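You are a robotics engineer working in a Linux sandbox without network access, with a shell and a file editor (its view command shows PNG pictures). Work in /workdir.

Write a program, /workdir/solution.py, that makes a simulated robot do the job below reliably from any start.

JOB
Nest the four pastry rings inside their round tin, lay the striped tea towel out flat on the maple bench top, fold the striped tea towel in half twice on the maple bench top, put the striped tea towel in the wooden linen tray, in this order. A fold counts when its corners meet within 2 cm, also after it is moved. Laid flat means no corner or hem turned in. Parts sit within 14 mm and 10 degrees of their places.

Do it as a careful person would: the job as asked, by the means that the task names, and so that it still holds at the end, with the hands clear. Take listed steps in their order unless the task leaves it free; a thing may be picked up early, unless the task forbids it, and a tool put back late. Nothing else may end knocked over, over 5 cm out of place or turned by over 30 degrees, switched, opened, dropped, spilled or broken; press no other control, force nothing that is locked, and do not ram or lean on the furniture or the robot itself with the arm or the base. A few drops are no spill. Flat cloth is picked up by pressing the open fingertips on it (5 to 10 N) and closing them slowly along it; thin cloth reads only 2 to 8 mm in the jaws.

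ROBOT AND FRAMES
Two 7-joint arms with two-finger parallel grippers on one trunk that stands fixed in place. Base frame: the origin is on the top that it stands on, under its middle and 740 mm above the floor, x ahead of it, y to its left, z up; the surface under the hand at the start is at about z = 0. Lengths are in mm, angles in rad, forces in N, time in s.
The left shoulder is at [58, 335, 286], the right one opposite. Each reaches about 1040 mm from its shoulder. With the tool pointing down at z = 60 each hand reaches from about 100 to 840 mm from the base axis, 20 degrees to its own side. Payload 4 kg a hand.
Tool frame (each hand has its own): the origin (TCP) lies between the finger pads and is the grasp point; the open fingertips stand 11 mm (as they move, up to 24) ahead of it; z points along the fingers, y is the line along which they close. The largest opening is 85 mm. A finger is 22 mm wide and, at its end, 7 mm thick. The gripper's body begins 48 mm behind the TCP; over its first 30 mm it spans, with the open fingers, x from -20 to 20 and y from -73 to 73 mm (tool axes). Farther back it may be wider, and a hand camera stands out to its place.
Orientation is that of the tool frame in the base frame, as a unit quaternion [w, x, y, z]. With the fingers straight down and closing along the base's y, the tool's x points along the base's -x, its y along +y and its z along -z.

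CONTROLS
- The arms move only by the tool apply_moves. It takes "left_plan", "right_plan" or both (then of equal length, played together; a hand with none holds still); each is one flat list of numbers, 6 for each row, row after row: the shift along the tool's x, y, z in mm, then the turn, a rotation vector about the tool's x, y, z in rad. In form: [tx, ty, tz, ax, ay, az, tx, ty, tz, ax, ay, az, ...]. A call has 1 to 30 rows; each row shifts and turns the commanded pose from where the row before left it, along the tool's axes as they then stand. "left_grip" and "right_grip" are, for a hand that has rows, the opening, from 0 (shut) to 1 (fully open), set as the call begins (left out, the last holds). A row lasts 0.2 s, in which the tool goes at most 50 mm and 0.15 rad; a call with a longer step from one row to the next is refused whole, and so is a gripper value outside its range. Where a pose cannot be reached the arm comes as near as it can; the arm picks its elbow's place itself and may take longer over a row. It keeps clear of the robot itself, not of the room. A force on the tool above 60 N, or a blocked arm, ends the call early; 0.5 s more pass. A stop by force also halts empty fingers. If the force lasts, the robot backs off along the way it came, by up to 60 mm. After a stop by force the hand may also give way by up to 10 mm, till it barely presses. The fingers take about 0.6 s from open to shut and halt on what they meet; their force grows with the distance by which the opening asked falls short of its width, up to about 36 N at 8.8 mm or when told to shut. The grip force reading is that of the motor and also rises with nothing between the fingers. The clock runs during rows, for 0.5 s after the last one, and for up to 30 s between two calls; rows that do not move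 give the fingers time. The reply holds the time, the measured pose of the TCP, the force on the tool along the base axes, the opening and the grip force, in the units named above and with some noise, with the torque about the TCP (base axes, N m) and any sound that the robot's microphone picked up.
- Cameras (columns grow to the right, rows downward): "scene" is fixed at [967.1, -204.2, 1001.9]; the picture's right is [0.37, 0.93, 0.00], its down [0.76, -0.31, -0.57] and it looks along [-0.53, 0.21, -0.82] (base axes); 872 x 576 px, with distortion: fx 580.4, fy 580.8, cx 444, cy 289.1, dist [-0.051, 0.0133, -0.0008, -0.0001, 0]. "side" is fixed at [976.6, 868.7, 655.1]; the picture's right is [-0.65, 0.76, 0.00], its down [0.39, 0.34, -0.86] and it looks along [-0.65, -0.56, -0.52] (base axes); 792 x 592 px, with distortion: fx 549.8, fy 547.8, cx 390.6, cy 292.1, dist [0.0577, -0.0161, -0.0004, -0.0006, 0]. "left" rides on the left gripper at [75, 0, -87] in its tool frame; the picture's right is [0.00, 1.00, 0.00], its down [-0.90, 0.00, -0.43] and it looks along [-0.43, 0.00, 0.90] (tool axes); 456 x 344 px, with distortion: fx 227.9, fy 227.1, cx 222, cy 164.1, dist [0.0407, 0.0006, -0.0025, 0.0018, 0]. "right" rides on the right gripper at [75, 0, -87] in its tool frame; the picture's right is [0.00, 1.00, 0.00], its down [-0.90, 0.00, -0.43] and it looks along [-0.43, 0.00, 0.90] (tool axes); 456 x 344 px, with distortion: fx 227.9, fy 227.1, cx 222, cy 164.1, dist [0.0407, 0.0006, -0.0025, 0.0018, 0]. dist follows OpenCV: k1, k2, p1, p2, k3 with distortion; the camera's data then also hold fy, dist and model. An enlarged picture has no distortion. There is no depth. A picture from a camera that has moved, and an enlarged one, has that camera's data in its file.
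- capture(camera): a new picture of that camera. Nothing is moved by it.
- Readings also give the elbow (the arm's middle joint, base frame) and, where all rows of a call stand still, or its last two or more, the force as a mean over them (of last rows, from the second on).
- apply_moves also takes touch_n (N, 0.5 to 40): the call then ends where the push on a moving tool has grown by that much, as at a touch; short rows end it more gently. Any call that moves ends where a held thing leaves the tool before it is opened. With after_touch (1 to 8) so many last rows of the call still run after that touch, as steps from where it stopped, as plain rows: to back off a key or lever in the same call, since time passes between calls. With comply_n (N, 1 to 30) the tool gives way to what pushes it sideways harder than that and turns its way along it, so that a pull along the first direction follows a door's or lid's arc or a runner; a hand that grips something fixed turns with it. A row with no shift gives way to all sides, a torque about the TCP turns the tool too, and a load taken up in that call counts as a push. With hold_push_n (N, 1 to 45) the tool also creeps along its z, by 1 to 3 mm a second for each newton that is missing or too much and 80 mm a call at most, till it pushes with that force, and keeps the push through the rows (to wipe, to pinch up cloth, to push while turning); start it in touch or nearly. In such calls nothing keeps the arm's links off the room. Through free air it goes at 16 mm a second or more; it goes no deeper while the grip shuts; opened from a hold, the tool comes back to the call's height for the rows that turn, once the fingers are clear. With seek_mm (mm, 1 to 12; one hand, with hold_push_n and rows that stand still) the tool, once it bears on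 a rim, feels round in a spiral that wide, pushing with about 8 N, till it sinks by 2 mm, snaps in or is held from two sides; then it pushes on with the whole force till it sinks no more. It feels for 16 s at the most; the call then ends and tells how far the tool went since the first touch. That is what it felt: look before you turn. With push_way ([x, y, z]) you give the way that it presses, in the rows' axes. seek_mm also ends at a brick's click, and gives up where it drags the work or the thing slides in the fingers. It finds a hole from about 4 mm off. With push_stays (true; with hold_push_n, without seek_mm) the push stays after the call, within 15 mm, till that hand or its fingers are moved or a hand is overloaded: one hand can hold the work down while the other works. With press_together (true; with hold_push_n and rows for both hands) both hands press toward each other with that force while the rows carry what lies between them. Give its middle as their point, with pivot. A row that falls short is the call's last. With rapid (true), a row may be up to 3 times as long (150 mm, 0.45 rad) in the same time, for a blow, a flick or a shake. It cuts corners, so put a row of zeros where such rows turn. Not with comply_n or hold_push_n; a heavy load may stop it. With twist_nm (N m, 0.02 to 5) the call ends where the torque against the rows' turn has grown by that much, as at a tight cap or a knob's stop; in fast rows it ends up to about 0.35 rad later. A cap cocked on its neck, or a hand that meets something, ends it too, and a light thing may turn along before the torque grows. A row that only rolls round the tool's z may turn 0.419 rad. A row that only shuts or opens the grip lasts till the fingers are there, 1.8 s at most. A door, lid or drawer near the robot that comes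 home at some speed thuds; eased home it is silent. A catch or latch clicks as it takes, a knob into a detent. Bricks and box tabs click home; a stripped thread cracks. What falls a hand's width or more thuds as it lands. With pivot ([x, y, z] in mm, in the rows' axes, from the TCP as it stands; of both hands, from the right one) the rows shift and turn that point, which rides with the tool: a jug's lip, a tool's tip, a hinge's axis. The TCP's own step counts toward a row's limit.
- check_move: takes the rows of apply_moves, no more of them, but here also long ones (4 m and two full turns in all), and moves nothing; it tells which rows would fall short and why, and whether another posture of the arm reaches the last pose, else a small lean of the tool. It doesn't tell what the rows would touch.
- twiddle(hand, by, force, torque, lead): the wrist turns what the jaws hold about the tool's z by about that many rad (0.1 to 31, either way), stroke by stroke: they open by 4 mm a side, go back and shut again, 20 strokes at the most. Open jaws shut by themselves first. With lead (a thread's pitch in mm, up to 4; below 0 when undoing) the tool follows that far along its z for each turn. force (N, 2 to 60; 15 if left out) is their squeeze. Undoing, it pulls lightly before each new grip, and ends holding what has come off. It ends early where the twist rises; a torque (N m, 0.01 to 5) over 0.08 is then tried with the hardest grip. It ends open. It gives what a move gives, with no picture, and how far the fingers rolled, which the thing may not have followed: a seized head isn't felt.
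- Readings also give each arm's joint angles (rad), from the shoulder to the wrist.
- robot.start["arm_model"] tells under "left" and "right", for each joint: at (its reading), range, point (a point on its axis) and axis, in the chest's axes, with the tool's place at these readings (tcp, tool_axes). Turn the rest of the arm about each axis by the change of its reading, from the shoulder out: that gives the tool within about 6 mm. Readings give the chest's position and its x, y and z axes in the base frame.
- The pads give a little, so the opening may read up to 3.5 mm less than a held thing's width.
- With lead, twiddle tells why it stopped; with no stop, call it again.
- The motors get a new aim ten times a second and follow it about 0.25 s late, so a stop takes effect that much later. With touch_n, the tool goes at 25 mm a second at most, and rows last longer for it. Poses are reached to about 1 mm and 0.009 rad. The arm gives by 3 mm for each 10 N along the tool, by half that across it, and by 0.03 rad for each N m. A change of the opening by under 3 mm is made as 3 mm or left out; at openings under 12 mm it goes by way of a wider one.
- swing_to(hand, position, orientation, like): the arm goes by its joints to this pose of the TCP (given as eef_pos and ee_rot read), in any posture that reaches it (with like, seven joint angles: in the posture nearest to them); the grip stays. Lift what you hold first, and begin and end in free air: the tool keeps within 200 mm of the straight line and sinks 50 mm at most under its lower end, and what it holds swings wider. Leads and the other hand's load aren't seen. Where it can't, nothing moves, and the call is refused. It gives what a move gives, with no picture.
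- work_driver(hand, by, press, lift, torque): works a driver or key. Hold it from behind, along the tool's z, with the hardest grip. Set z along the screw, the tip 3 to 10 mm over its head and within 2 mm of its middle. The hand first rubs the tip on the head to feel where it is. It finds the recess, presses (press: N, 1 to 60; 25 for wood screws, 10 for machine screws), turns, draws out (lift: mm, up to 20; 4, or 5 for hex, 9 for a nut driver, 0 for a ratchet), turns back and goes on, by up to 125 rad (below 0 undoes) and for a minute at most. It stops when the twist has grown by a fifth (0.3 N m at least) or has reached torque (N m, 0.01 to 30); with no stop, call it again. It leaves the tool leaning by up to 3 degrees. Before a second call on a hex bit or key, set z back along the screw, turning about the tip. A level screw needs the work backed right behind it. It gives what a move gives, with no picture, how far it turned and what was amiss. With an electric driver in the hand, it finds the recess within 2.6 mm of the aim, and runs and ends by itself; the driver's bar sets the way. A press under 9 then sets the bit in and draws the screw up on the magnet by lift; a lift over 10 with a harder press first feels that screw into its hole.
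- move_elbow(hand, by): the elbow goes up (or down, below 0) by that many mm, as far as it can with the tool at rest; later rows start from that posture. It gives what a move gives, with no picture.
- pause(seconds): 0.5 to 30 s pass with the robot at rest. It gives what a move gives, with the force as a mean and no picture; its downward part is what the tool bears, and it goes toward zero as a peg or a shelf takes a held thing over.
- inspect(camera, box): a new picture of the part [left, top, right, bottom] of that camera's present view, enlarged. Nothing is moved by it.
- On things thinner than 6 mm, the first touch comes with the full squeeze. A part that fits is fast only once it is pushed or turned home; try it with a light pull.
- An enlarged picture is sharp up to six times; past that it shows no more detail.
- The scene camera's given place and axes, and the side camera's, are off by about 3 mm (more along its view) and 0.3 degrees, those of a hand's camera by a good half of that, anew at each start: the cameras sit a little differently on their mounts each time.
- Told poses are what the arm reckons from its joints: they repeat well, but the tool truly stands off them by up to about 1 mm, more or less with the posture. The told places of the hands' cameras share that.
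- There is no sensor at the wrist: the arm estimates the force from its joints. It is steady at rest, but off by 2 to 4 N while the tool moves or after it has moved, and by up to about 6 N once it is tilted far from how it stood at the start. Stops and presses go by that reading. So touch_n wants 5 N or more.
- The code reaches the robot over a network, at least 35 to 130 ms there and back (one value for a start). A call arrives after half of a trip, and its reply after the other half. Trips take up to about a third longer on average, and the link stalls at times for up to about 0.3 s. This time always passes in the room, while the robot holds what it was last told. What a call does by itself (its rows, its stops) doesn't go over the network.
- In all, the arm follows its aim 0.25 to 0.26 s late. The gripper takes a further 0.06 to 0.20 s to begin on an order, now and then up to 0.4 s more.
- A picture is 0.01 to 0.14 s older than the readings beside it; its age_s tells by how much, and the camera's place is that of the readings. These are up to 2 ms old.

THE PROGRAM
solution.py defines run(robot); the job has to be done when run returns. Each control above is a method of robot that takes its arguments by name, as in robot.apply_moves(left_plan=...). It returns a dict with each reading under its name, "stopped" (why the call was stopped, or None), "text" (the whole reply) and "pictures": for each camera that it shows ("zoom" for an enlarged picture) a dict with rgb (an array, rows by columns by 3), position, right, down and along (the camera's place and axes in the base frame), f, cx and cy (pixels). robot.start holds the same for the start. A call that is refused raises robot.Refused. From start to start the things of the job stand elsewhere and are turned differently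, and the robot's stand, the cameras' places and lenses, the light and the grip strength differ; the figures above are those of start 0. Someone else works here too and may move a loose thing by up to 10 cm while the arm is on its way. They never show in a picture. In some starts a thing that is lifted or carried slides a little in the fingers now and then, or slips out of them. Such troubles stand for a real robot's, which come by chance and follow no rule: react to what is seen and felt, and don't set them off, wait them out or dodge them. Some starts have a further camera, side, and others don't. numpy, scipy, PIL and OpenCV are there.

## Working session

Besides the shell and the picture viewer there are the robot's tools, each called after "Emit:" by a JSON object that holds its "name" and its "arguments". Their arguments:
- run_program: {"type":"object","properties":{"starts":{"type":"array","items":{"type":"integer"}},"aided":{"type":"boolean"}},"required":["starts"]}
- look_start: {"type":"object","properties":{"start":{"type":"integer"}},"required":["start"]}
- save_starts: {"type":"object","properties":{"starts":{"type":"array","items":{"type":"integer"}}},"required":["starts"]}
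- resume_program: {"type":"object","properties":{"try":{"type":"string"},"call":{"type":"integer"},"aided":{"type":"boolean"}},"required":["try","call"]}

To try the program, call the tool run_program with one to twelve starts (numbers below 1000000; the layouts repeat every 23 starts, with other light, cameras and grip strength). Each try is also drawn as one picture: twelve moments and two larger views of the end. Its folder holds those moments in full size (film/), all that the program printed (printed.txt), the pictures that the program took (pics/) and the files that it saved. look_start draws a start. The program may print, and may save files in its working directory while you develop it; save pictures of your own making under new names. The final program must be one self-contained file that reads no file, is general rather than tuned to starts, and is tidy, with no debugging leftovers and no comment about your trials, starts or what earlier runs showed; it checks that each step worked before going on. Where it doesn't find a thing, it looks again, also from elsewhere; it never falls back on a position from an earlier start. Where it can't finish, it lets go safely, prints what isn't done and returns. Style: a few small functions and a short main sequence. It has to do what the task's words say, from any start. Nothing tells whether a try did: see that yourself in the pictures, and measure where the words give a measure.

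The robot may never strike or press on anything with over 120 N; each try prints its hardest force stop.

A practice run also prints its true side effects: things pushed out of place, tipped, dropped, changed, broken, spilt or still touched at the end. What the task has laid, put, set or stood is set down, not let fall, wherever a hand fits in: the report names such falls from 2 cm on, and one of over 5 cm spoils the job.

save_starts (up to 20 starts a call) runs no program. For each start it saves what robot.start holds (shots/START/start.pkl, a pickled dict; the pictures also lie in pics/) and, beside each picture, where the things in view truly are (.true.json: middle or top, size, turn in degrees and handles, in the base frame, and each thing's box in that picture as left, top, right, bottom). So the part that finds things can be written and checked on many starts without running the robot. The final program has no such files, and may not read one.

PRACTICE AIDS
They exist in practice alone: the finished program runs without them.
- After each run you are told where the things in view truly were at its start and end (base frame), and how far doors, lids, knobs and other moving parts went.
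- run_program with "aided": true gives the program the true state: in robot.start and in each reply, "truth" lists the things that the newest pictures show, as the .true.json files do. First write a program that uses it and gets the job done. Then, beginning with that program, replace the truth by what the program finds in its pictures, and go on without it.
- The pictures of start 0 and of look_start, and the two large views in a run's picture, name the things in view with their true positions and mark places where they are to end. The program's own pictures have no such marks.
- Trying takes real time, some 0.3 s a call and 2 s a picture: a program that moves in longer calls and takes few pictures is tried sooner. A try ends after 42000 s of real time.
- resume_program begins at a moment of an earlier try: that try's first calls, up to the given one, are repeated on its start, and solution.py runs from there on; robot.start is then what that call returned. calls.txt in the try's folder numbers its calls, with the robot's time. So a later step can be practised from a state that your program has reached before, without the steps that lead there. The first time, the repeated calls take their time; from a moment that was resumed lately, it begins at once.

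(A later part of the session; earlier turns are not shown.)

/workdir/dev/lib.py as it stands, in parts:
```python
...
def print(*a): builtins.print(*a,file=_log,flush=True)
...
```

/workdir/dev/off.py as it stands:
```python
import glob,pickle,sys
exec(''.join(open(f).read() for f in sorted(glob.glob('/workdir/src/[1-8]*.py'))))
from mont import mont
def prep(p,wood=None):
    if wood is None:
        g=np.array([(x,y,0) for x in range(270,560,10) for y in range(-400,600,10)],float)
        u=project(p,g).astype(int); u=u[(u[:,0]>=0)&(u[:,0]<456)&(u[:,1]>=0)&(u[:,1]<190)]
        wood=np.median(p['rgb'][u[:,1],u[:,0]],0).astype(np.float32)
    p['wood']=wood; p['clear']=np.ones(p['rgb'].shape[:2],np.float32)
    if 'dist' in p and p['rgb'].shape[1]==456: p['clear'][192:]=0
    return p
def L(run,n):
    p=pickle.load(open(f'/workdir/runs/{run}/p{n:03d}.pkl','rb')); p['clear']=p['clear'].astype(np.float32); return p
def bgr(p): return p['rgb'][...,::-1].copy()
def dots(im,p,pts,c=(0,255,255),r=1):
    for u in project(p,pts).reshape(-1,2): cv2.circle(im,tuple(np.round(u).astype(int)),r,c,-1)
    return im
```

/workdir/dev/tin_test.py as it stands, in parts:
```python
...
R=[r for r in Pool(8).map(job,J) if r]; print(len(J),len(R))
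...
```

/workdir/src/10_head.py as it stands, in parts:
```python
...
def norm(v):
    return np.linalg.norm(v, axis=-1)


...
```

```bash
cd /workdir; cat > dev/endq81.py <<'E'
import numpy as np
E={176:([[460,-480,14],[462,-483,13],[461,-485,11],[459,-480,7]],(352,-394),(351,-394),(348,-394),86),
177:([[484,-276,17],[487,-276,9],[484,-277,8],[477,-276,7]],(358,-218),(362,-213),(360,-210),102),
178:([[437,-494,21],[436,-500,8],[439,-495,7],[433,-496,7]],(333,-406),(331,-406),(328,-408),85),
179:([[459,-325,13],[463,-329,10],[462,-324,9],[459,-325,7]],(340,-257),(339,-255),(337,-253),95),
180:([[442,-499,17],[445,-501,12],[444,-497,10],[435,-490,7]],(337,-406),(336,-406),(330,-404),85),
181:([[465,-401,14],[469,-407,11],[468,-406,8],[465,-405,7]],(367,-308),(367,-301),(364,-298),81),
182:([[423,-468,17],[426,-471,12],[427,-473,11],[426,-468,7]],(330,-370),(331,-364),(333,-361),78),
183:([[448,-364,15],[452,-368,13],[448,-360,8],[444,-361,7]],(329,-293),(333,-291),(330,-294),94),
184:([[468,-374,14],[471,-374,13],[468,-375,11],[466,-371,7]],(349,-303),(347,-294),(341,-292),96),
185:([[388,-246,16],[393,-249,10],[393,-247,9],[391,-247,7]],(289,-154),(288,-150),(284,-146),83),
186:([[505,-332,17],[508,-330,17],[509,-335,9],[502,-333,7]],(375,-288),(375,-276),(372,-275),107),
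187:([[421,-465,7],[424,-462,12],[422,-471,14],[419,-457,15]],(331,-361),(332,-357),(332,-360),78)}
def report(E):
    for s,(c,t,tr,t0,a) in E.items():
        c=np.array(c,float); D=np.linalg.norm(c[:,None]-c,axis=-1).max(); d=np.linalg.norm(c[:,None,:2]-c[:,:2],axis=-1).max()
        v=c[:,:2].mean(0)-t; ang=np.degrees(np.arctan2(v[1],v[0])-np.arctan2(-82.5,117.5))-(a-90)
        r=np.radians(a-90); R=np.array([[np.cos(r),np.sin(r)],[-np.sin(r),np.cos(r)]])
        print(s,f'spread 3D {D:.1f} 2D {d:.1f}','off centre',np.round(R@np.subtract(t,tr)),round(np.linalg.norm(np.subtract(t,tr)),1),f'turn {ang:.1f}','tray moved',np.subtract(tr,t0))
if __name__=='__main__': report(E)
E
python3 dev/endq81.py
```

```text
176 spread 3D 7.3 2D 5.4 off centre [1. 0.] 1.0 turn 0.0 tray moved [3 0]
177 spread 3D 12.2 2D 10.0 off centre [-5. -4.] 6.4 turn -1.9 tray moved [ 2 -3]
178 spread 3D 14.7 2D 6.1 off centre [2. 0.] 2.0 turn -1.1 tray moved [3 2]
179 spread 3D 6.4 2D 5.7 off centre [ 1. -2.] 2.2 turn 0.4 tray moved [ 2 -2]
180 spread 3D 15.7 2D 14.9 off centre [1. 0.] 1.0 turn -0.9 tray moved [ 6 -2]
181 spread 3D 8.4 2D 7.2 off centre [ 1. -7.] 7.0 turn -0.1 tray moved [ 3 -3]
182 spread 3D 10.4 2D 6.4 off centre [ 0. -6.] 6.1 turn 0.8 tray moved [-2 -3]
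183 spread 3D 12.2 2D 10.6 off centre [-4. -2.] 4.5 turn 0.5 tray moved [3 3]
184 spread 3D 8.4 2D 5.8 off centre [ 1. -9.] 9.2 turn -1.5 tray moved [ 6 -2]
185 spread 3D 9.5 2D 5.8 off centre [ 1. -4.] 4.1 turn -0.3 tray moved [ 4 -4]
186 spread 3D 12.0 2D 7.3 off centre [ -4. -11.] 12.0 turn -0.7 tray moved [ 3 -1]
187 spread 3D 14.4 2D 14.3 off centre [-0. -4.] 4.1 turn -1.6 tray moved [0 3]
```

View /workdir/runs/081_start187/film.png

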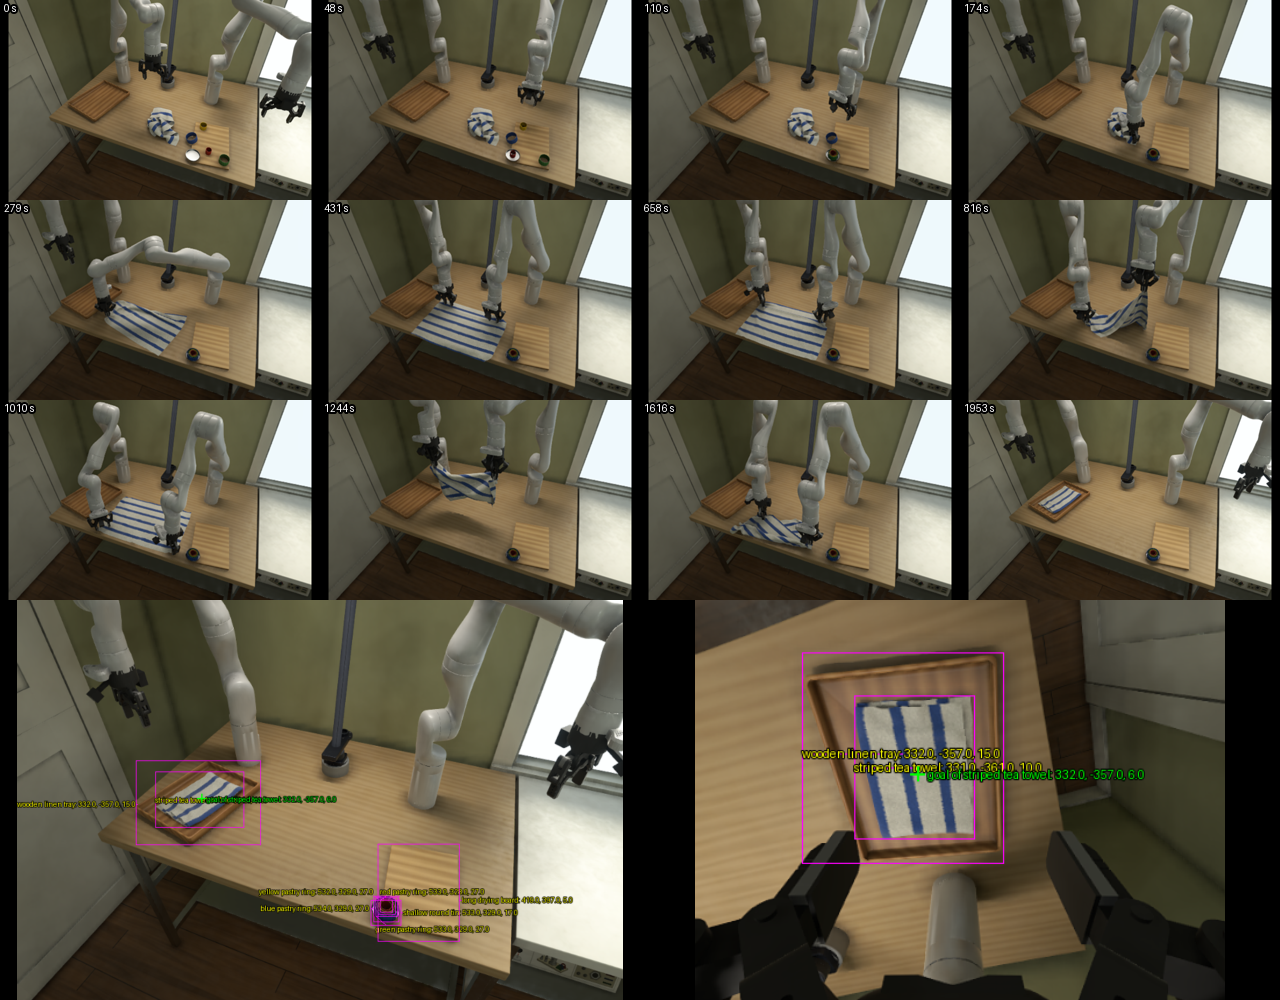

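View /workdir/runs/081_start177/film.png

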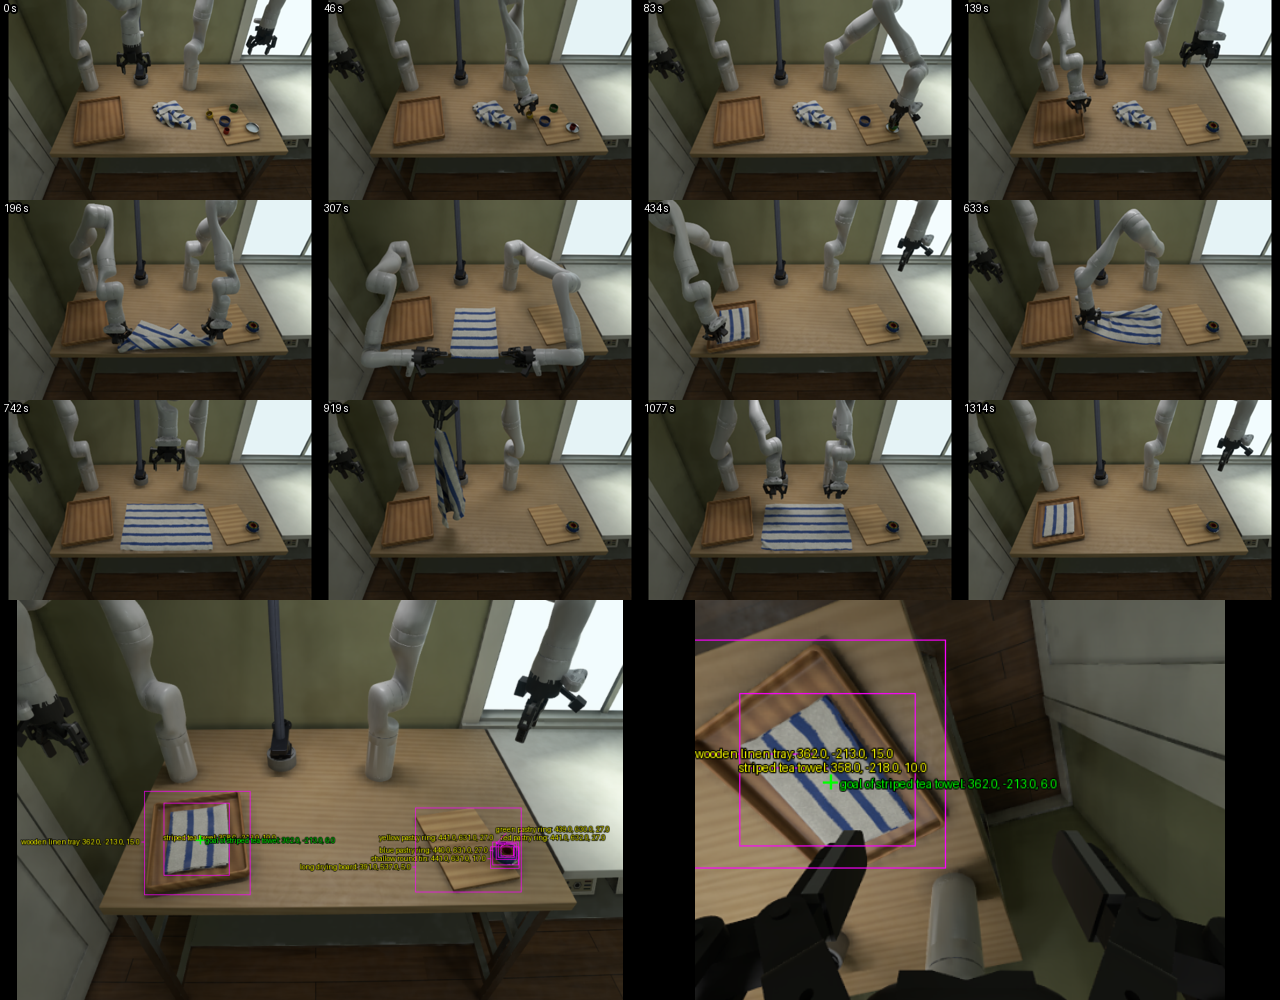

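```bash
cd /workdir; python3 - <<'E'
import cv2,numpy as np
ss=[176,178,179,180,181,182,183,184,185,186]
for k in range(2):
    rows=[]
    for s in ss[5*k:5*k+5]:
        im=cv2.imread(f'runs/081_start{s}/film.png')
        fr=[im[200*r:200*r+200,320*c+20:320*c+300] for r in (1,2) for c in range(4)]
        end=cv2.resize(im[600:1000,695:1225],(265,200),interpolation=cv2.INTER_AREA)
        row=np.hstack(fr[:7]+[end]); cv2.putText(row,str(s),(5,190),0,0.8,(0,255,255),2); rows.append(row)
    cv2.imwrite(f'v/f81_{k}.png',cv2.resize(np.vstack(rows),None,fx=0.88,fy=0.88,interpolation=cv2.INTER_AREA))
prev=(0,0);out=[]
for l in open('runs/081_start187/calls.txt'):
    n,t,_,w=l.split()[:4]
    if w=='inspect' and float(t)>160: out.append(f'{n}@{float(t):.0f}(+{float(t)-prev[1]:.0f}s/{int(n)-prev[0]})'); prev=(int(n),float(t))
print(' '.join(out))
E
```

```text
133@165(+165s/133) 135@168(+4s/2) 150@193(+24s/15) 165@216(+23s/15) 171@222(+6s/6) 197@265(+43s/26) 212@295(+30s/15) 227@319(+24s/15) 233@325(+6s/6) 259@364(+39s/26) 268@379(+14s/9) 297@428(+49s/29) 307@443(+15s/10) 323@476(+34s/16) 338@503(+27s/15) 344@509(+6s/6) 370@552(+43s/26) 387@586(+34s/17) 406@617(+31s/19) 412@624(+7s/6) 438@667(+43s/26) 447@681(+13s/9) 477@730(+49s/30) 486@747(+17s/9) 497@762(+15s/11) 508@778(+16s/11) 523@807(+29s/15) 538@831(+24s/15) 544@838(+7s/6) 570@878(+40s/26) 588@913(+35s/18) 603@943(+30s/15) 609@949(+6s/6) 636@993(+44s/27) 645@1005(+13s/9) 664@1042(+36s/19) 673@1056(+14s/9) 684@1072(+16s/11) 695@1087(+16s/11) 712@1121(+33s/17) 727@1149(+29s/15) 733@1156(+7s/6) 759@1199(+42s/26) 775@1230(+31s/16) 790@1253(+23s/15) 796@1259(+6s/6) 822@1302(+43s/26) 839@1336(+34s/17) 854@1358(+22s/15) 860@1365(+7s/6) 886@1410(+45s/26) 903@1444(+34s/17) 920@1476(+33s/17) 925@1482(+6s/5) 951@1521(+39s/26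) 966@1545(+24s/15) 985@1578(+33s/19) 1000@1603(+25s/15) 1005@1608(+5s/5) 1031@1648(+40s/26) 1040@1663(+15s/9) 1066@1703(+40s/26) 1075@1717(+14s/9) 1086@1732(+15s/11) 1097@1747(+15s/11) 1115@1777(+30s/18) 1124@1793(+17s/9) 1137@1831(+38s/13) 1146@1844(+13s/9) 1148@1847(+2s/2) 1156@1860(+14s/8) 1165@1881(+20s/9) 1179@1918(+37s/14) 1181@1920(+2s/2) 1191@1933(+13s/10) 1193@1935(+2s/2) 1195@1937(+2s/2) 1204@1951(+14s/9)
```

View /workdir/v/f81_0.png

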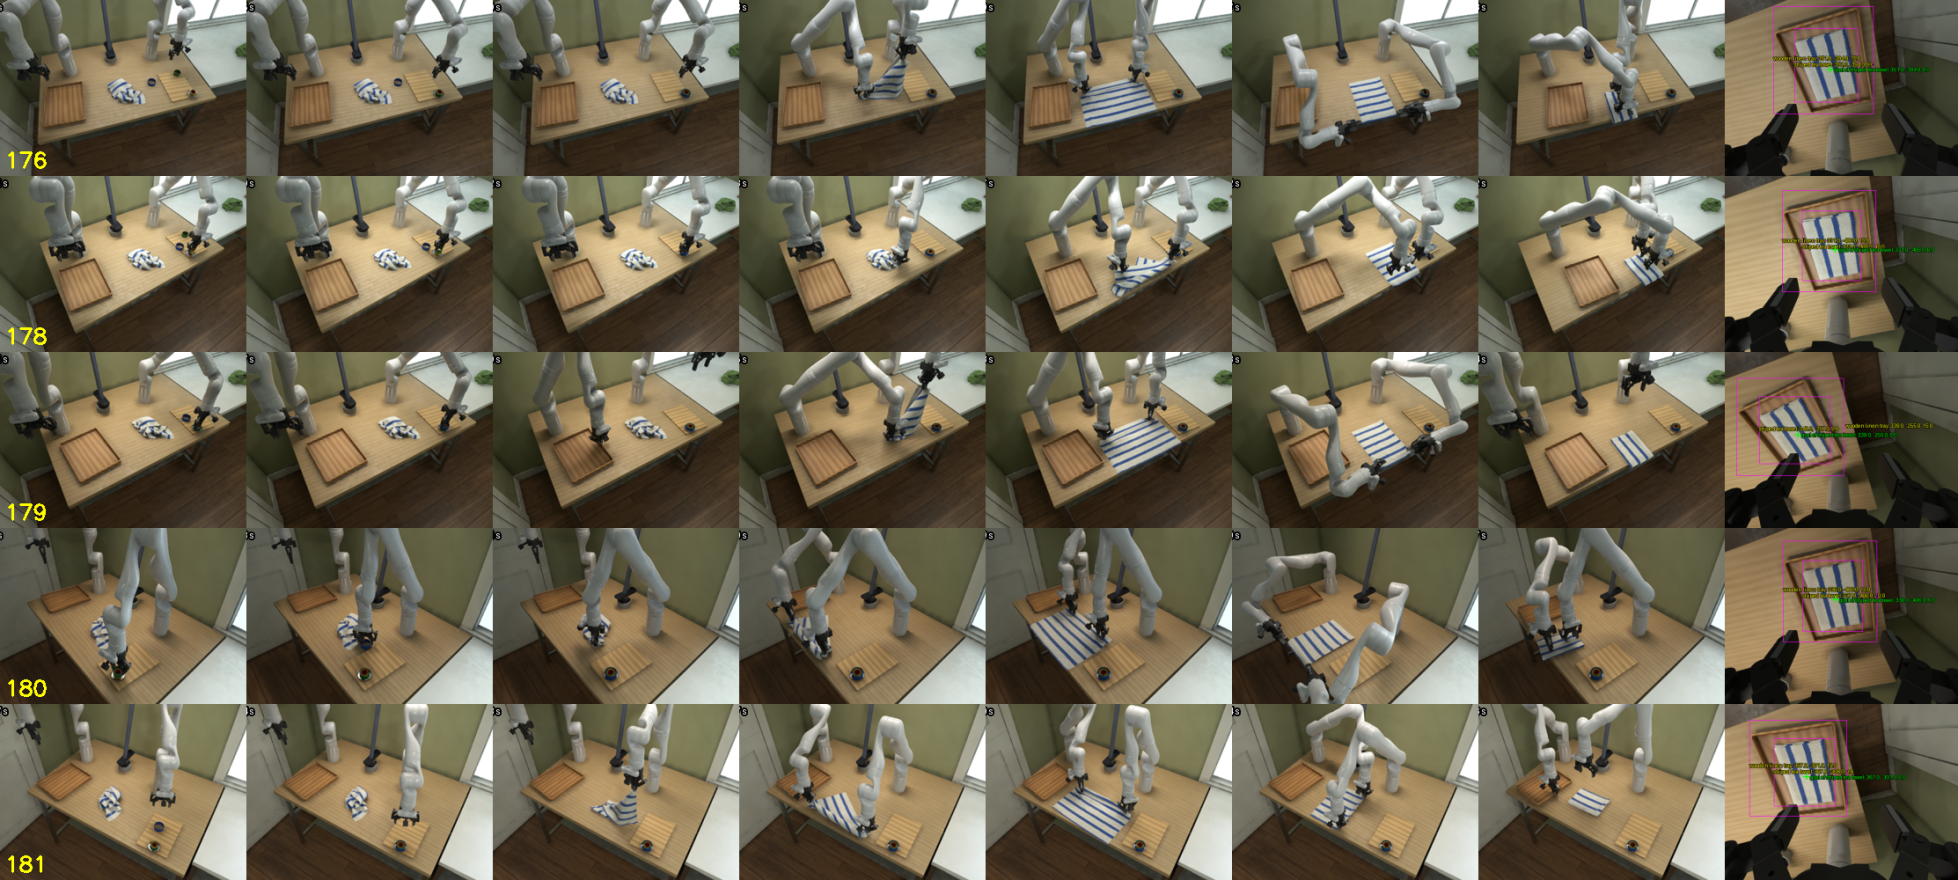

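View /workdir/v/f81_1.png

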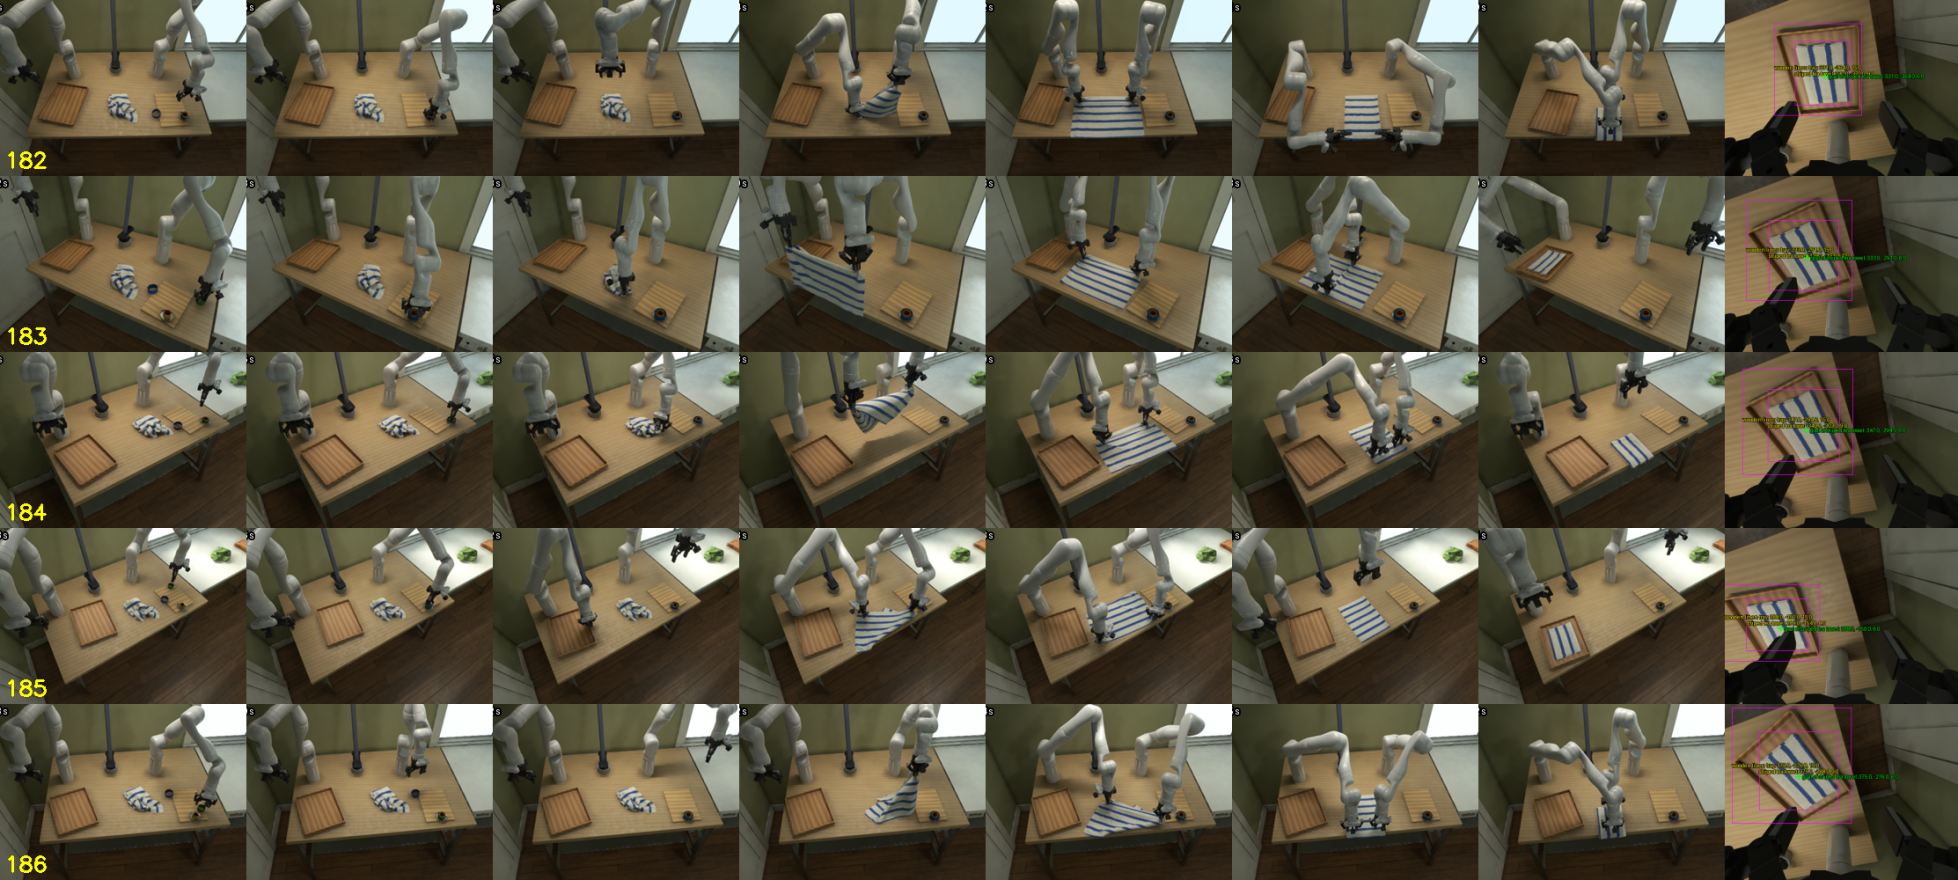

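```bash
cd /workdir; ls runs/080_start164 | tr '\n' ' '; echo; ls -d runs/*_start{3,26,49,72,95,118,141} 2>/dev/null | tr '\n' ' '; python3 dev/tm.py a164 5 380 080_start164:150,165,171,198,215,234,249,255,281,296,311,316,343 && echo ok
```

```text
calls.txt film.png log.txt p003.pkl p005.pkl p009.pkl p011.pkl p013.pkl p015.pkl p017.pkl p023.pkl p024.pkl p035.pkl p037.pkl p039.pkl p041.pkl p043.pkl p049.pkl p050.pkl p061.pkl p063.pkl p065.pkl p067.pkl p069.pkl p075.pkl p076.pkl p087.pkl p089.pkl p091.pkl p093.pkl p095.pkl p101.pkl p102.pkl p113.pkl p115.pkl p117.pkl p120.pkl p122.pkl p124.pkl p133.pkl p135.pkl p150.pkl p165.pkl p171.pkl p198.pkl p215.pkl p234.pkl p249.pkl p255.pkl p281.pkl p296.pkl p311.pkl p316.pkl p343.pkl p353.pkl p372.pkl p381.pkl p393.pkl p411.pkl p420.pkl p433.pkl p442.pkl p444.pkl p452.pkl p463.pkl p477.pkl p479.pkl p490.pkl p492.pkl p494.pkl p502.pkl printed.txt solution.py 
runs/006_start3 runs/007_start3 runs/013_start3 runs/014_start3 runs/017_start3 runs/019_start3 runs/020_start3 runs/025_start3 runs/029_start3 runs/049_start118 runs/067_start141 ok
```

View /workdir/v/a164.png

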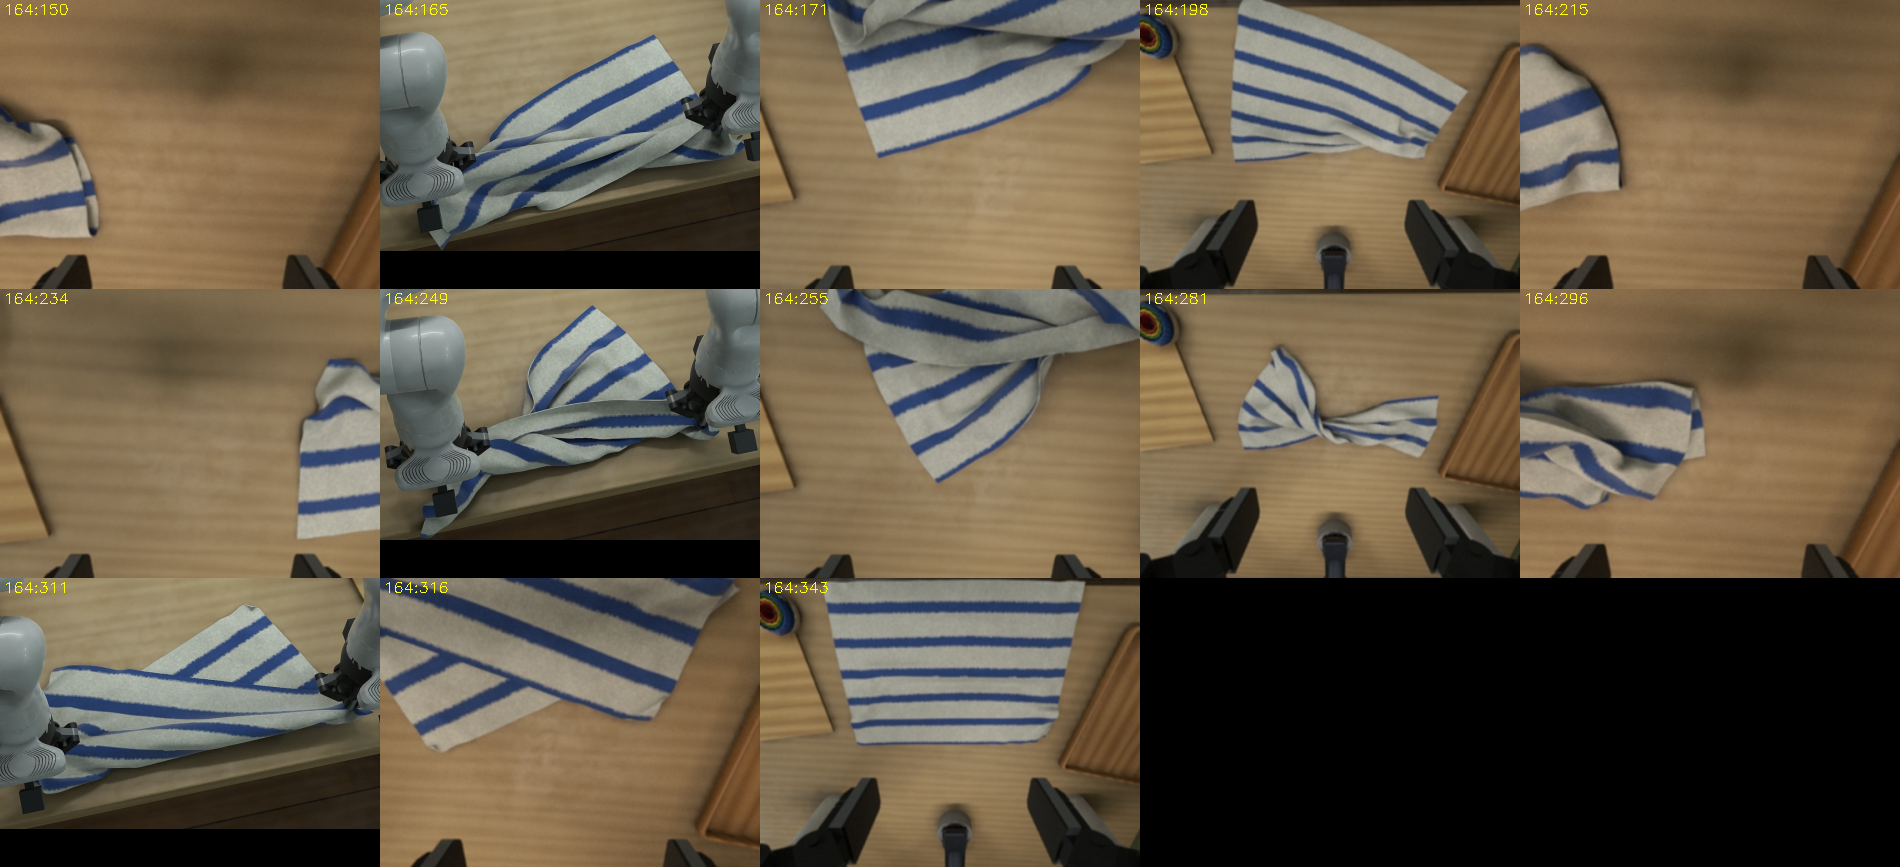

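```bash
cd /workdir; for r in 049 067 074; do python3 dev/sum9.py $r 2>&1 | cut -c1-260; done; sed -n '/^\[135|/,/^\[198|/p' runs/080_start164/log.txt | cut -c1-170
```

```text
049 112 |146 t403 H I (0,5,8,3 a0.89) D (2,4,4,1) F1@261 F2 F2 =443
049 113 |169 t418 H I (1,5,9,3) D (0,3,8,3) F1@295 F2 F2 !corners of the second fold do not meet |369 t177 t179 t161 t175 t290 t273 t480 H I (1,5,10,6 a0.91) D !, fold it twice and put it in the tray =862
049 114 !lue ring does not go down into the tin !commanded pose is now the measured one |201 t423 H I (1,5,1,5 a0.94) D (0,4,2,2) F1@320 F2 F2 !corners of the second fold do not meet |401 t171 t176 t176 t294 t286 t276 t265 t254 !, fold it twice and put it in t
049 115 |154 t481 H I (0,2,18,1 a0.88) D (1,3,9,7) F1@264 F2 F2 =443
049 116 |170 t481 H I (0,10,6,0 a0.65) t478 H I (1,7,9,3 a0.94) D (3,7,2,2) F1@393 F2 F2 =573
049 117 |183 t427 H I (3,10,11,6 a0.89) D (2,6,10,5) O (1,5,5,0 a0.82) D (4,4,5,7) F1@349 F2 F2 !corners of the second fold do not meet |438 t186 t219 t419 H I (17,10,1,1 a0.64) O !towel: the towel is nowhere to be seen |695 !towel: the towel is nowhere to be 
049 118 |178 t419 H I (4,8,36,2 a0.71) D (9,11,38,0 a0.75) O (2,1,3,0 a0.79) D (14,2,6,5) s0 (5,4,5,3) F1@361 F2 F2 !e hands would come too near each other |523 t !the towel: the towel hangs in a bundle |596 t !the towel: the towel hangs in a bundle |687 t207 
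049 119 |164 t387 H I (0,11,7,1 a0.94) D (1,2,3,4) F1@285 F2 F2 !corners of the second fold do not meet |361 t170 t221 t427 H I (6,13,0,13 a0.80) O (3,2,0,1 a0.78) D (7,5,0,5) I (14,7,15,6 a0.66) D (2,6,41,3 a0.70) s2 (2,5,7,2 a0.70) O (1,3,10,1 a0.83) D (12,2
049 120 |153 t420 H I (1,4,12,0 a0.90) D (1,1,9,1) F1@274 F2 F2 =456
049 121 !ng again: the fingers did not get hold |180 t401 H I (2,9,13,4 a0.91) D (0,10,15,4) O (0,8,11,0 a0.80) D (6,8,6,6) F1@344 F2 F2 =531
049 122 !ng again: the fingers did not get hold |226 t470 H I (0,12,12,3 a0.68) t484 H I (5,7,8,4) D (6,4,8,4) F1@451 F2 F2 !e hands would come too near each other |613 t !the towel: the towel hangs in a bundle |686 t482 H I (6,1,6,1 a0.83) D (5,6,7,5 a0.86) O
049 123 |152 t419 H I (0,18,8,0 a0.93) D (1,3,9,5) F1@259 F2 F2 !corners of the second fold do not meet |335 t311 t250 t406 H I (3,19,1,1 a0.90) D (2,18,1,2) O (1,15,1,0 a0.74) D (5,15,3,14) s1 (5,15,2,14) I (1,5,5,9 a0.57) t352 t342 t373 H I (3,11,3,11 a0.79)
067 140 |196 t438 H I (0,11,8,0 a0.87) D (1,7,7,4 a0.94) + O (1,3,2,0 a0.80) D (8,5,4,10) F1@368 F2 !corners of the second fold do not meet |542 t299 t292 t292 t253 t221 t399 H I (12,7,2,4 a0.79) D !, fold it twice and put it in the tray =916
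067 141 !ng again: the fingers did not get hold |187 t462 H I (1,4,10,3 a0.89) D (1,5,9,3) F1@312 F2 !ingers did not get hold of both layers |480 t482 H I (1,10,2,1 a0.65) t481 H I (5,5,1,0 a0.93) D !, fold it twice and put it in the tray =704
067 142 |164 t415 H I (3,0,1,3 a0.93) D (0,1,1,5) F1@276 F2 ! towel did not stay folded in the tray |477 t192 t204 t237 t393 H I (1,6,15,19 a0.44) !, fold it twice and put it in the tray =788
067 143 |159 t475 H I (3,1,0,3 a0.94) D (1,3,1,3) F1@274 F2 =435
067 144 |149 t436 H I (0,8,9,2 a0.88) D (4,6,10,1 a0.90) + O (0,2,8,1 a0.67) t425 H I (2,3,4,10) D (5,4,2,13) + I (5,15,2,10) D (6,18,1,13) s1 (5,3,1,12) + I (3,4,3,15) D (5,5,3,13) s3 (5,5,3,2) F1@612 F2 !, fold it twice and put it in the tray =747
067 145 |206 t442 H I (0,2,1,1 a0.92) D (1,4,1,11) + I (1,1,4,9) D (1,3,4,11) s3 (2,2,4,2) F1@419 F2 n =678
067 146 |159 t422 H I (1,3,3,1) D (1,6,2,1) + O (0,16,2,0 a0.80) D (4,17,4,3) s1 (3,18,2,3) + O (1,17,2,0 a0.73) D (2,19,2,7) s1 (3,17,3,9) + O (0,20,1,1 a0.77) D (5,22,2,8) s1 (6,18,2,9) t475 H I (0,11,2,3 a0.77) D !, fold it twice and put it in the tray =677
067 147 |168 t449 H I (0,1,3,1 a0.94) D (1,1,4,7) F1@289 F2 n =497
067 148 !ain: the tin's rim is not clearly seen !ain: the tin's rim is not clearly seen !ain: the tin's rim is not clearly seen !ain: the tin's rim is not clearly seen !ain: the tin's rim is not clearly seen !ain: the tin's rim is not clearly seen !he fingers 
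067 149 |178 t448 H I (0,3,2,0 a0.92) D (0,4,3,4) F1@289 F2 ! towel did not stay folded in the tray |470 t180 t244 t481 H I (0,11,8,1 a0.89) D !, fold it twice and put it in the tray =703
067 150 |149 t348 t347 t350 t349 t339 t332 t363 H I (144,8,32,23 a0.54) t360 H I (2,20,24,19 a0.52) t355 t482 H I (2,10,3,6) D !, fold it twice and put it in the tray =718
067 151 |144 t413 H I (2,3,2,0 a0.93) D (0,4,0,1) F1@258 F2 !ingers did not get hold of both layers |417 t482 H I (1,14,10,4) D (2,15,11,4) + O (0,7,6,0 a0.80) D (4,8,7,6) F1@566 F2 !, fold it twice and put it in the tray =697
074 152 |152 t420 H I (0,4,5,0 a0.91) D (2,18,3,1) + O (1,3,2,1 a0.80) D (4,2,3,6) F1@319 F2 T =489
074 153 !ng again: the fingers did not get hold |188 t442 H I (3,6,4,2 a0.91) + O (0,14,3,0 a0.79) D (5,6,3,6) F1@350 F2 T n =532
074 154 !ng again: the fingers did not get hold !commanded pose is now the measured one |204 t482 H I (1,8,1,7 a0.91) D (0,3,1,8) F1@328 ! corners of the first fold do not meet |386 t310 t328 t484 H I (0,2,10,3 a0.93) D (5,2,12,2) + O (0,1,11,1 a0.72) D (11,4,
074 155 |176 t415 H I (1,6,10,2 a0.84) D (2,3,12,1 a0.91) + O (0,0,3,10 a0.80) D (4,2,3,18) s3 (4,3,3,18) t449 H I (0,6,14,2 a0.85) D (3,7,2,4 a0.87) + O (1,2,4,0 a0.79) D (8,6,3,23) s3 (4,3,3,17 a0.93) D (6,5,4,30) t484 H I (3,27,5,3 a0.94) D (4,28,1,2) + O (
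074 156 |166 t411 H I (0,8,13,7 a0.88) D (1,1,15,6 a0.93) + O (1,2,2,1 a0.78) D (3,3,4,6) F1@330 F2 T =509
074 157 !ng again: the fingers did not get hold |158 t447 H I (0,4,1,2 a0.94) D (2,3,0,5) F1@272 F2 T n =455
074 158 |147 t472 H I (1,3,4,4) D (1,6,4,3) F1@272 F2 T =452
074 159 !ng again: the fingers did not get hold |178 t412 H I (0,9,2,0 a0.90) D (2,3,1,1) F1@283 F2 T =459
074 160 |144 t435 H I !commanded pose is now the measured one |224 t481 H I (0,9,8,3 a0.91) D (0,3,6,1) + O (0,3,3,1 a0.74) D (1,4,4,3) F1@393 F2 T =569
074 161 !commanded pose is now the measured one |180 t458 H I (1,2,13,0 a0.48) t386 H I (6,12,7,1 a0.84) + O (0,4,5,0 a0.76) D (5,5,6,3) F1@438 F2 T =610
074 162 |177 t392 H I (13,9,5,12 a0.56) t338 t444 H I (18,10,8,1 a0.89) D (34,21,8,0) t482 H I (0,6,10,4 a0.94) D (6,5,10,6) + O (0,6,11,0 a0.70) D (11,5,1,4) s0 (5,6,1,4) F1@673 ! corners of the first fold do not meet |732 t263 t249 t263 t258 t255 t262 t293 t
074 163 |182 t447 H I (0,7,1,3 a0.89) D (0,5,1,6) + O (0,3,4,1 a0.77) D (7,5,7,9) F1@402 F2 T =591
[135|166] SEEN open 0 top 0 area 0.22 miss [176,4,3,9] len [393,139,186,343] mid [271,220] rag 26 pairs 0,0 all 0 T [[0,0,0],[0,0,0],[0,0,0],[0,0,0]] S [[596,375],[280,15
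[136|169]    mv l[465,203,26] F[0,0,-1] w56.3/0.1 j[0.3,0.7,-0.0] 11
[137|171]    mv l[466,203,21] F[-1,2,10] w56.9/1.9 j[0.3,0.7,-0.0] 5
[138|172]    mv l[466,201,23] F[-2,1,11] w44.8/2.4 j[0.3,0.7,-0.1] 1
[139|173]    mv l[466,201,25] F[-2,-2,9] w35.3/2.2 j[0.3,0.7,-0.1] 1
[140|174]    mv l[465,201,26] F[-2,-2,9] w24.8/1.5 j[0.3,0.7,-0.0] 1
[141|175]    mv l[466,202,26] F[-2,-2,9] w14.8/1.2 j[0.3,0.7,-0.0] 1
[142|176]    mv l[465,201,26] F[-2,-2,6] w6.5/2.1 j[0.3,0.7,-0.1] 1
[143|177]    mv l[465,202,27] F[1,-1,0] w5.9/1.0 j[0.3,0.7,-0.0] 1
[144|178]    mv l[465,202,27] F[1,-1,0] w2.3/39.6 j[0.3,0.7,-0.0] 1
[145|179]    mv l[465,203,45] F[-1,0,0] w2.3/39.6 j[0.3,0.7,-0.1] 1
[145|179] PINCH l2.3/40 
[146|180]    mv r[400,-440,330] F[-2,-1,0] w85.1/0.0 j[0.5,0.1,0.9] 1
[146|180] STEP trailL
[147|184]    mv l[409,-166,575] F[0,-1,-2] w2.3/39.4 j[1.0,0.4,0.1] 18
[148|187]    mv l[402,224,314] F[0,0,-2] w2.3/39.9 j[0.5,0.1,0.2] 13
[149|189]    mv r[391,-101,207] F[0,-1,1] w85.1/0.1 j[1.0,0.4,0.5] 9
[150|189] SEEN open 0 top 0 area 0.08 miss [1,1,7,1] len [145,121,118,71] mid [132,101] rag 6 pairs 0,0 all 0 T [[0,0,0],[0,0,0],[0,0,0],[0,0,0]] S [[442,85],[304,129],[2
[151|191]    mv r[328,43,25] F[0,2,2] w56.3/0.7 j[1.3,0.8,0.5] 7
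[152|193]    mv r[328,44,22] F[-1,0,8] w56.9/1.6 j[1.2,0.8,0.5] 5
[153|194]    mv r[329,44,23] F[-1,0,8] w47.2/1.9 j[1.3,0.8,0.5] 1
[154|195]    mv r[329,44,25] F[0,0,10] w37.6/2.1 j[1.3,0.8,0.5] 1
[155|196]    mv r[329,44,26] F[0,0,10] w28.4/1.6 j[1.3,0.8,0.5] 1
[156|197]    mv r[328,43,26] F[-1,-1,9] w18.7/2.2 j[1.3,0.8,0.5] 1
[157|198]    mv r[328,43,26] F[1,0,8] w5.2/3.2 j[1.3,0.8,0.5] 1
[158|199]    mv r[328,42,28] F[0,1,1] w9.2/0.1 j[1.3,0.8,0.5] 1
[159|201]    mv r[328,43,28] F[-1,0,1] w3.2/40.0 j[1.3,0.8,0.5] 1
[160|202]    mv r[328,43,46] F[-1,-1,0] w3.2/39.3 j[1.3,0.7,0.5] 1
[160|202] PINCH r3.2/39 
[160|202] STEP stretch
[161|204]    mv l[360,160,344] F[2,0,0] w2.3/39.4 j[0.6,0.1,0.1] r[359,-161,344] F[-1,1,0] w3.2/40.4 j[1.0,0.1,0.6] 8
[162|207]    mv l[360,203,344] F[1,-1,-1] w2.3/39.9 j[0.6,0.0,0.2] r[361,-203,345] F[0,3,1] w3.2/39.8 j[1.0,0.0,0.6] 25 stopped in row 15 (left hand): the force on the to
[162|207] span 400.64
[162|207] STEP take_long_hem
[163|209]    mv l[267,189,338] F[0,0,0] w2.3/39.8 j[0.7,0.1,0.1] r[265,-191,337] F[1,0,-1] w3.2/39.7 j[1.0,0.1,0.5] 7
[164|212]    mv l[530,194,73] F[0,-1,1] w2.3/39.9 j[0.4,0.7,0.1] r[530,-193,74] F[-1,-1,1] w3.2/39.6 j[0.6,0.7,0.4] 13
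[165|212] SEEN open 0 top 0 area 0.35 miss [8,2,6,1] len [201,323,99,349] mid [168,342] rag 40 pairs 0,0 all 0 T [[0,0,0],[0,0,0],[0,0,0],[0,0,0]] S [[548,172],[350,157],
[166|214]    mv l[530,173,50] F[1,2,0] w2.3/39.6 j[0.4,0.7,0.1] 1
[167|215]    mv l[530,173,49] F[0,1,1] w40.3/0.1 j[0.4,0.7,0.1] 1
[168|216]    mv l[530,172,119] F[0,0,-1] w40.3/0.0 j[0.4,0.6,0.1] 3
[169|216]    mv l[530,172,119] F[0,0,-1] w40.3/0.0 j[0.4,0.6,0.1] 1
[170|218]    mv l[369,59,306] F[0,0,-1] w85.1/0.1 j[0.8,0.3,0.1] 7
[171|218] SEEN open 0 top 0 area 0.28 miss [0,2,0,0] len [183,353,28,350] mid [131,343] rag 15 pairs 0,0 all 0 T [[0,0,0],[0,0,0],[0,0,0],[0,0,0]] S [[531,202],[354,158],
[172|222]    mv l[391,139,26] F[0,1,0] w56.3/0.1 j[0.7,0.7,0.2] 11
[173|223]    mv l[392,138,21] F[-1,0,8] w56.9/2.2 j[0.7,0.7,0.2] 5
[174|224]    mv l[393,138,23] F[2,1,10] w44.8/2.0 j[0.7,0.7,0.2] 1
[175|225]    mv l[393,138,24] F[1,1,10] w35.3/1.9 j[0.7,0.7,0.2] 1
[176|227]    mv l[392,138,25] F[0,-1,9] w25.6/2.0 j[0.7,0.7,0.2] 1
[177|228]    mv l[392,138,25] F[0,0,8] w16.0/0.9 j[0.7,0.7,0.2] 1
[178|229]    mv l[392,138,25] F[-1,1,9] w6.5/1.6 j[0.7,0.7,0.2] 1
[179|230]    mv l[392,138,27] F[1,-1,1] w5.9/0.1 j[0.7,0.6,0.2] 1
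[180|231]    mv l[392,139,27] F[1,0,1] w2.0/39.3 j[0.7,0.6,0.2] 1
[181|232]    mv l[392,139,45] F[0,0,-1] w2.0/39.3 j[0.7,0.6,0.2] 1
[181|232] PINCH l2.0/39 
[181|232] STEP lay_inward
[181|232] STEP stretch
[182|234]    mv l[420,184,354] F[1,0,-1] w2.0/39.4 j[0.6,0.2,0.3] r[418,-166,354] F[0,0,1] w3.2/39.6 j[1.0,0.2,0.8] 7
[183|236]    mv l[420,202,353] F[1,-3,-1] w2.0/39.1 j[0.6,0.2,0.3] r[418,-183,353] F[2,3,1] w3.2/39.9 j[1.0,0.2,0.8] 12 stopped in row 8 (right hand): the force on the to
[183|236] span 378.34
[184|238]    mv l[620,200,345] F[0,-1,0] w2.0/38.7 j[0.4,0.7,0.3] r[620,-181,345] F[-1,1,0] w3.2/39.6 j[0.5,0.7,0.7] 7
[185|242]    mv l[326,199,30] F[0,1,5] w2.0/38.8 j[0.6,0.5,0.2] r[324,-179,31] F[0,1,2] w3.2/39.6 j[0.9,0.6,0.5] 17
[186|243]    mv l[326,200,29] F[-1,0,6] w2.0/39.6 j[0.6,0.6,0.1] r[324,-179,27] F[-1,-1,7] w3.2/39.7 j[0.9,0.6,0.5] 5
[187|245]    mv l[326,200,26] F[0,2,8] w2.0/39.5 j[0.6,0.6,0.1] r[324,-179,27] F[-1,-1,7] w3.2/39.8 j[0.9,0.6,0.5] 5
[188|246]    mv l[324,203,26] F[2,1,4] w12.1/0.0 j[0.6,0.6,0.1] r[322,-182,26] F[1,2,7] w12.4/0.3 j[0.8,0.6,0.4] 1
[189|248]    mv l[321,206,25] F[1,0,5] w21.2/0.1 j[0.5,0.6,0.1] r[319,-185,26] F[2,0,6] w20.3/0.1 j[0.8,0.6,0.4] 1
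[190|249]    mv l[319,208,25] F[1,-1,7] w29.5/0.4 j[0.5,0.6,0.1] r[316,-188,26] F[1,1,6] w29.5/0.1 j[0.8,0.6,0.4] 1
[191|250]    mv l[316,211,24] F[1,-1,5] w38.0/0.2 j[0.5,0.6,0.1] r[313,-191,24] F[2,0,6] w37.6/0.1 j[0.8,0.6,0.4] 1
[192|251]    mv l[312,214,23] F[2,-3,4] w46.1/0.6 j[0.5,0.6,0.1] r[310,-194,24] F[2,1,5] w45.5/0.3 j[0.8,0.6,0.4] 1
[193|252]    mv l[309,217,21] F[0,-1,3] w54.4/0.4 j[0.5,0.6,0.1] r[307,-197,22] F[2,0,3] w54.0/0.3 j[0.8,0.6,0.4] 1
[194|254]    mv l[306,220,20] F[0,1,0] w62.5/0.2 j[0.5,0.6,0.1] r[304,-200,21] F[1,0,2] w61.9/0.6 j[0.7,0.6,0.3] 1
[195|255]    mv l[306,220,90] F[0,1,0] w62.5/0.0 j[0.7,0.3,0.3] r[304,-200,90] F[0,-2,0] w61.9/0.1 j[1.0,0.4,0.7] 2
[196|256]    mv l[305,220,119] F[1,1,-1] w62.5/0.0 j[0.7,0.2,0.4] r[304,-200,120] F[0,-1,-1] w61.9/0.0 j[1.2,0.3,0.8] 1
[197|258]    mv l[412,9,384] F[0,2,0] w85.1/0.1 j[0.8,0.4,0.2] r[400,-441,330] F[-2,1,-1] w61.9/0.0 j[0.6,0.2,1.1] 9
[198|258] SEEN open 0 top 0 area 0.72 miss [16,9,7,2] len [332,447,163,474] mid [247,461] rag 20 pairs 0,0 all 0 T [[0,0,0],[0,0,0],[0,0,0],[0,0,0]] S [[592,171],[269,246
```

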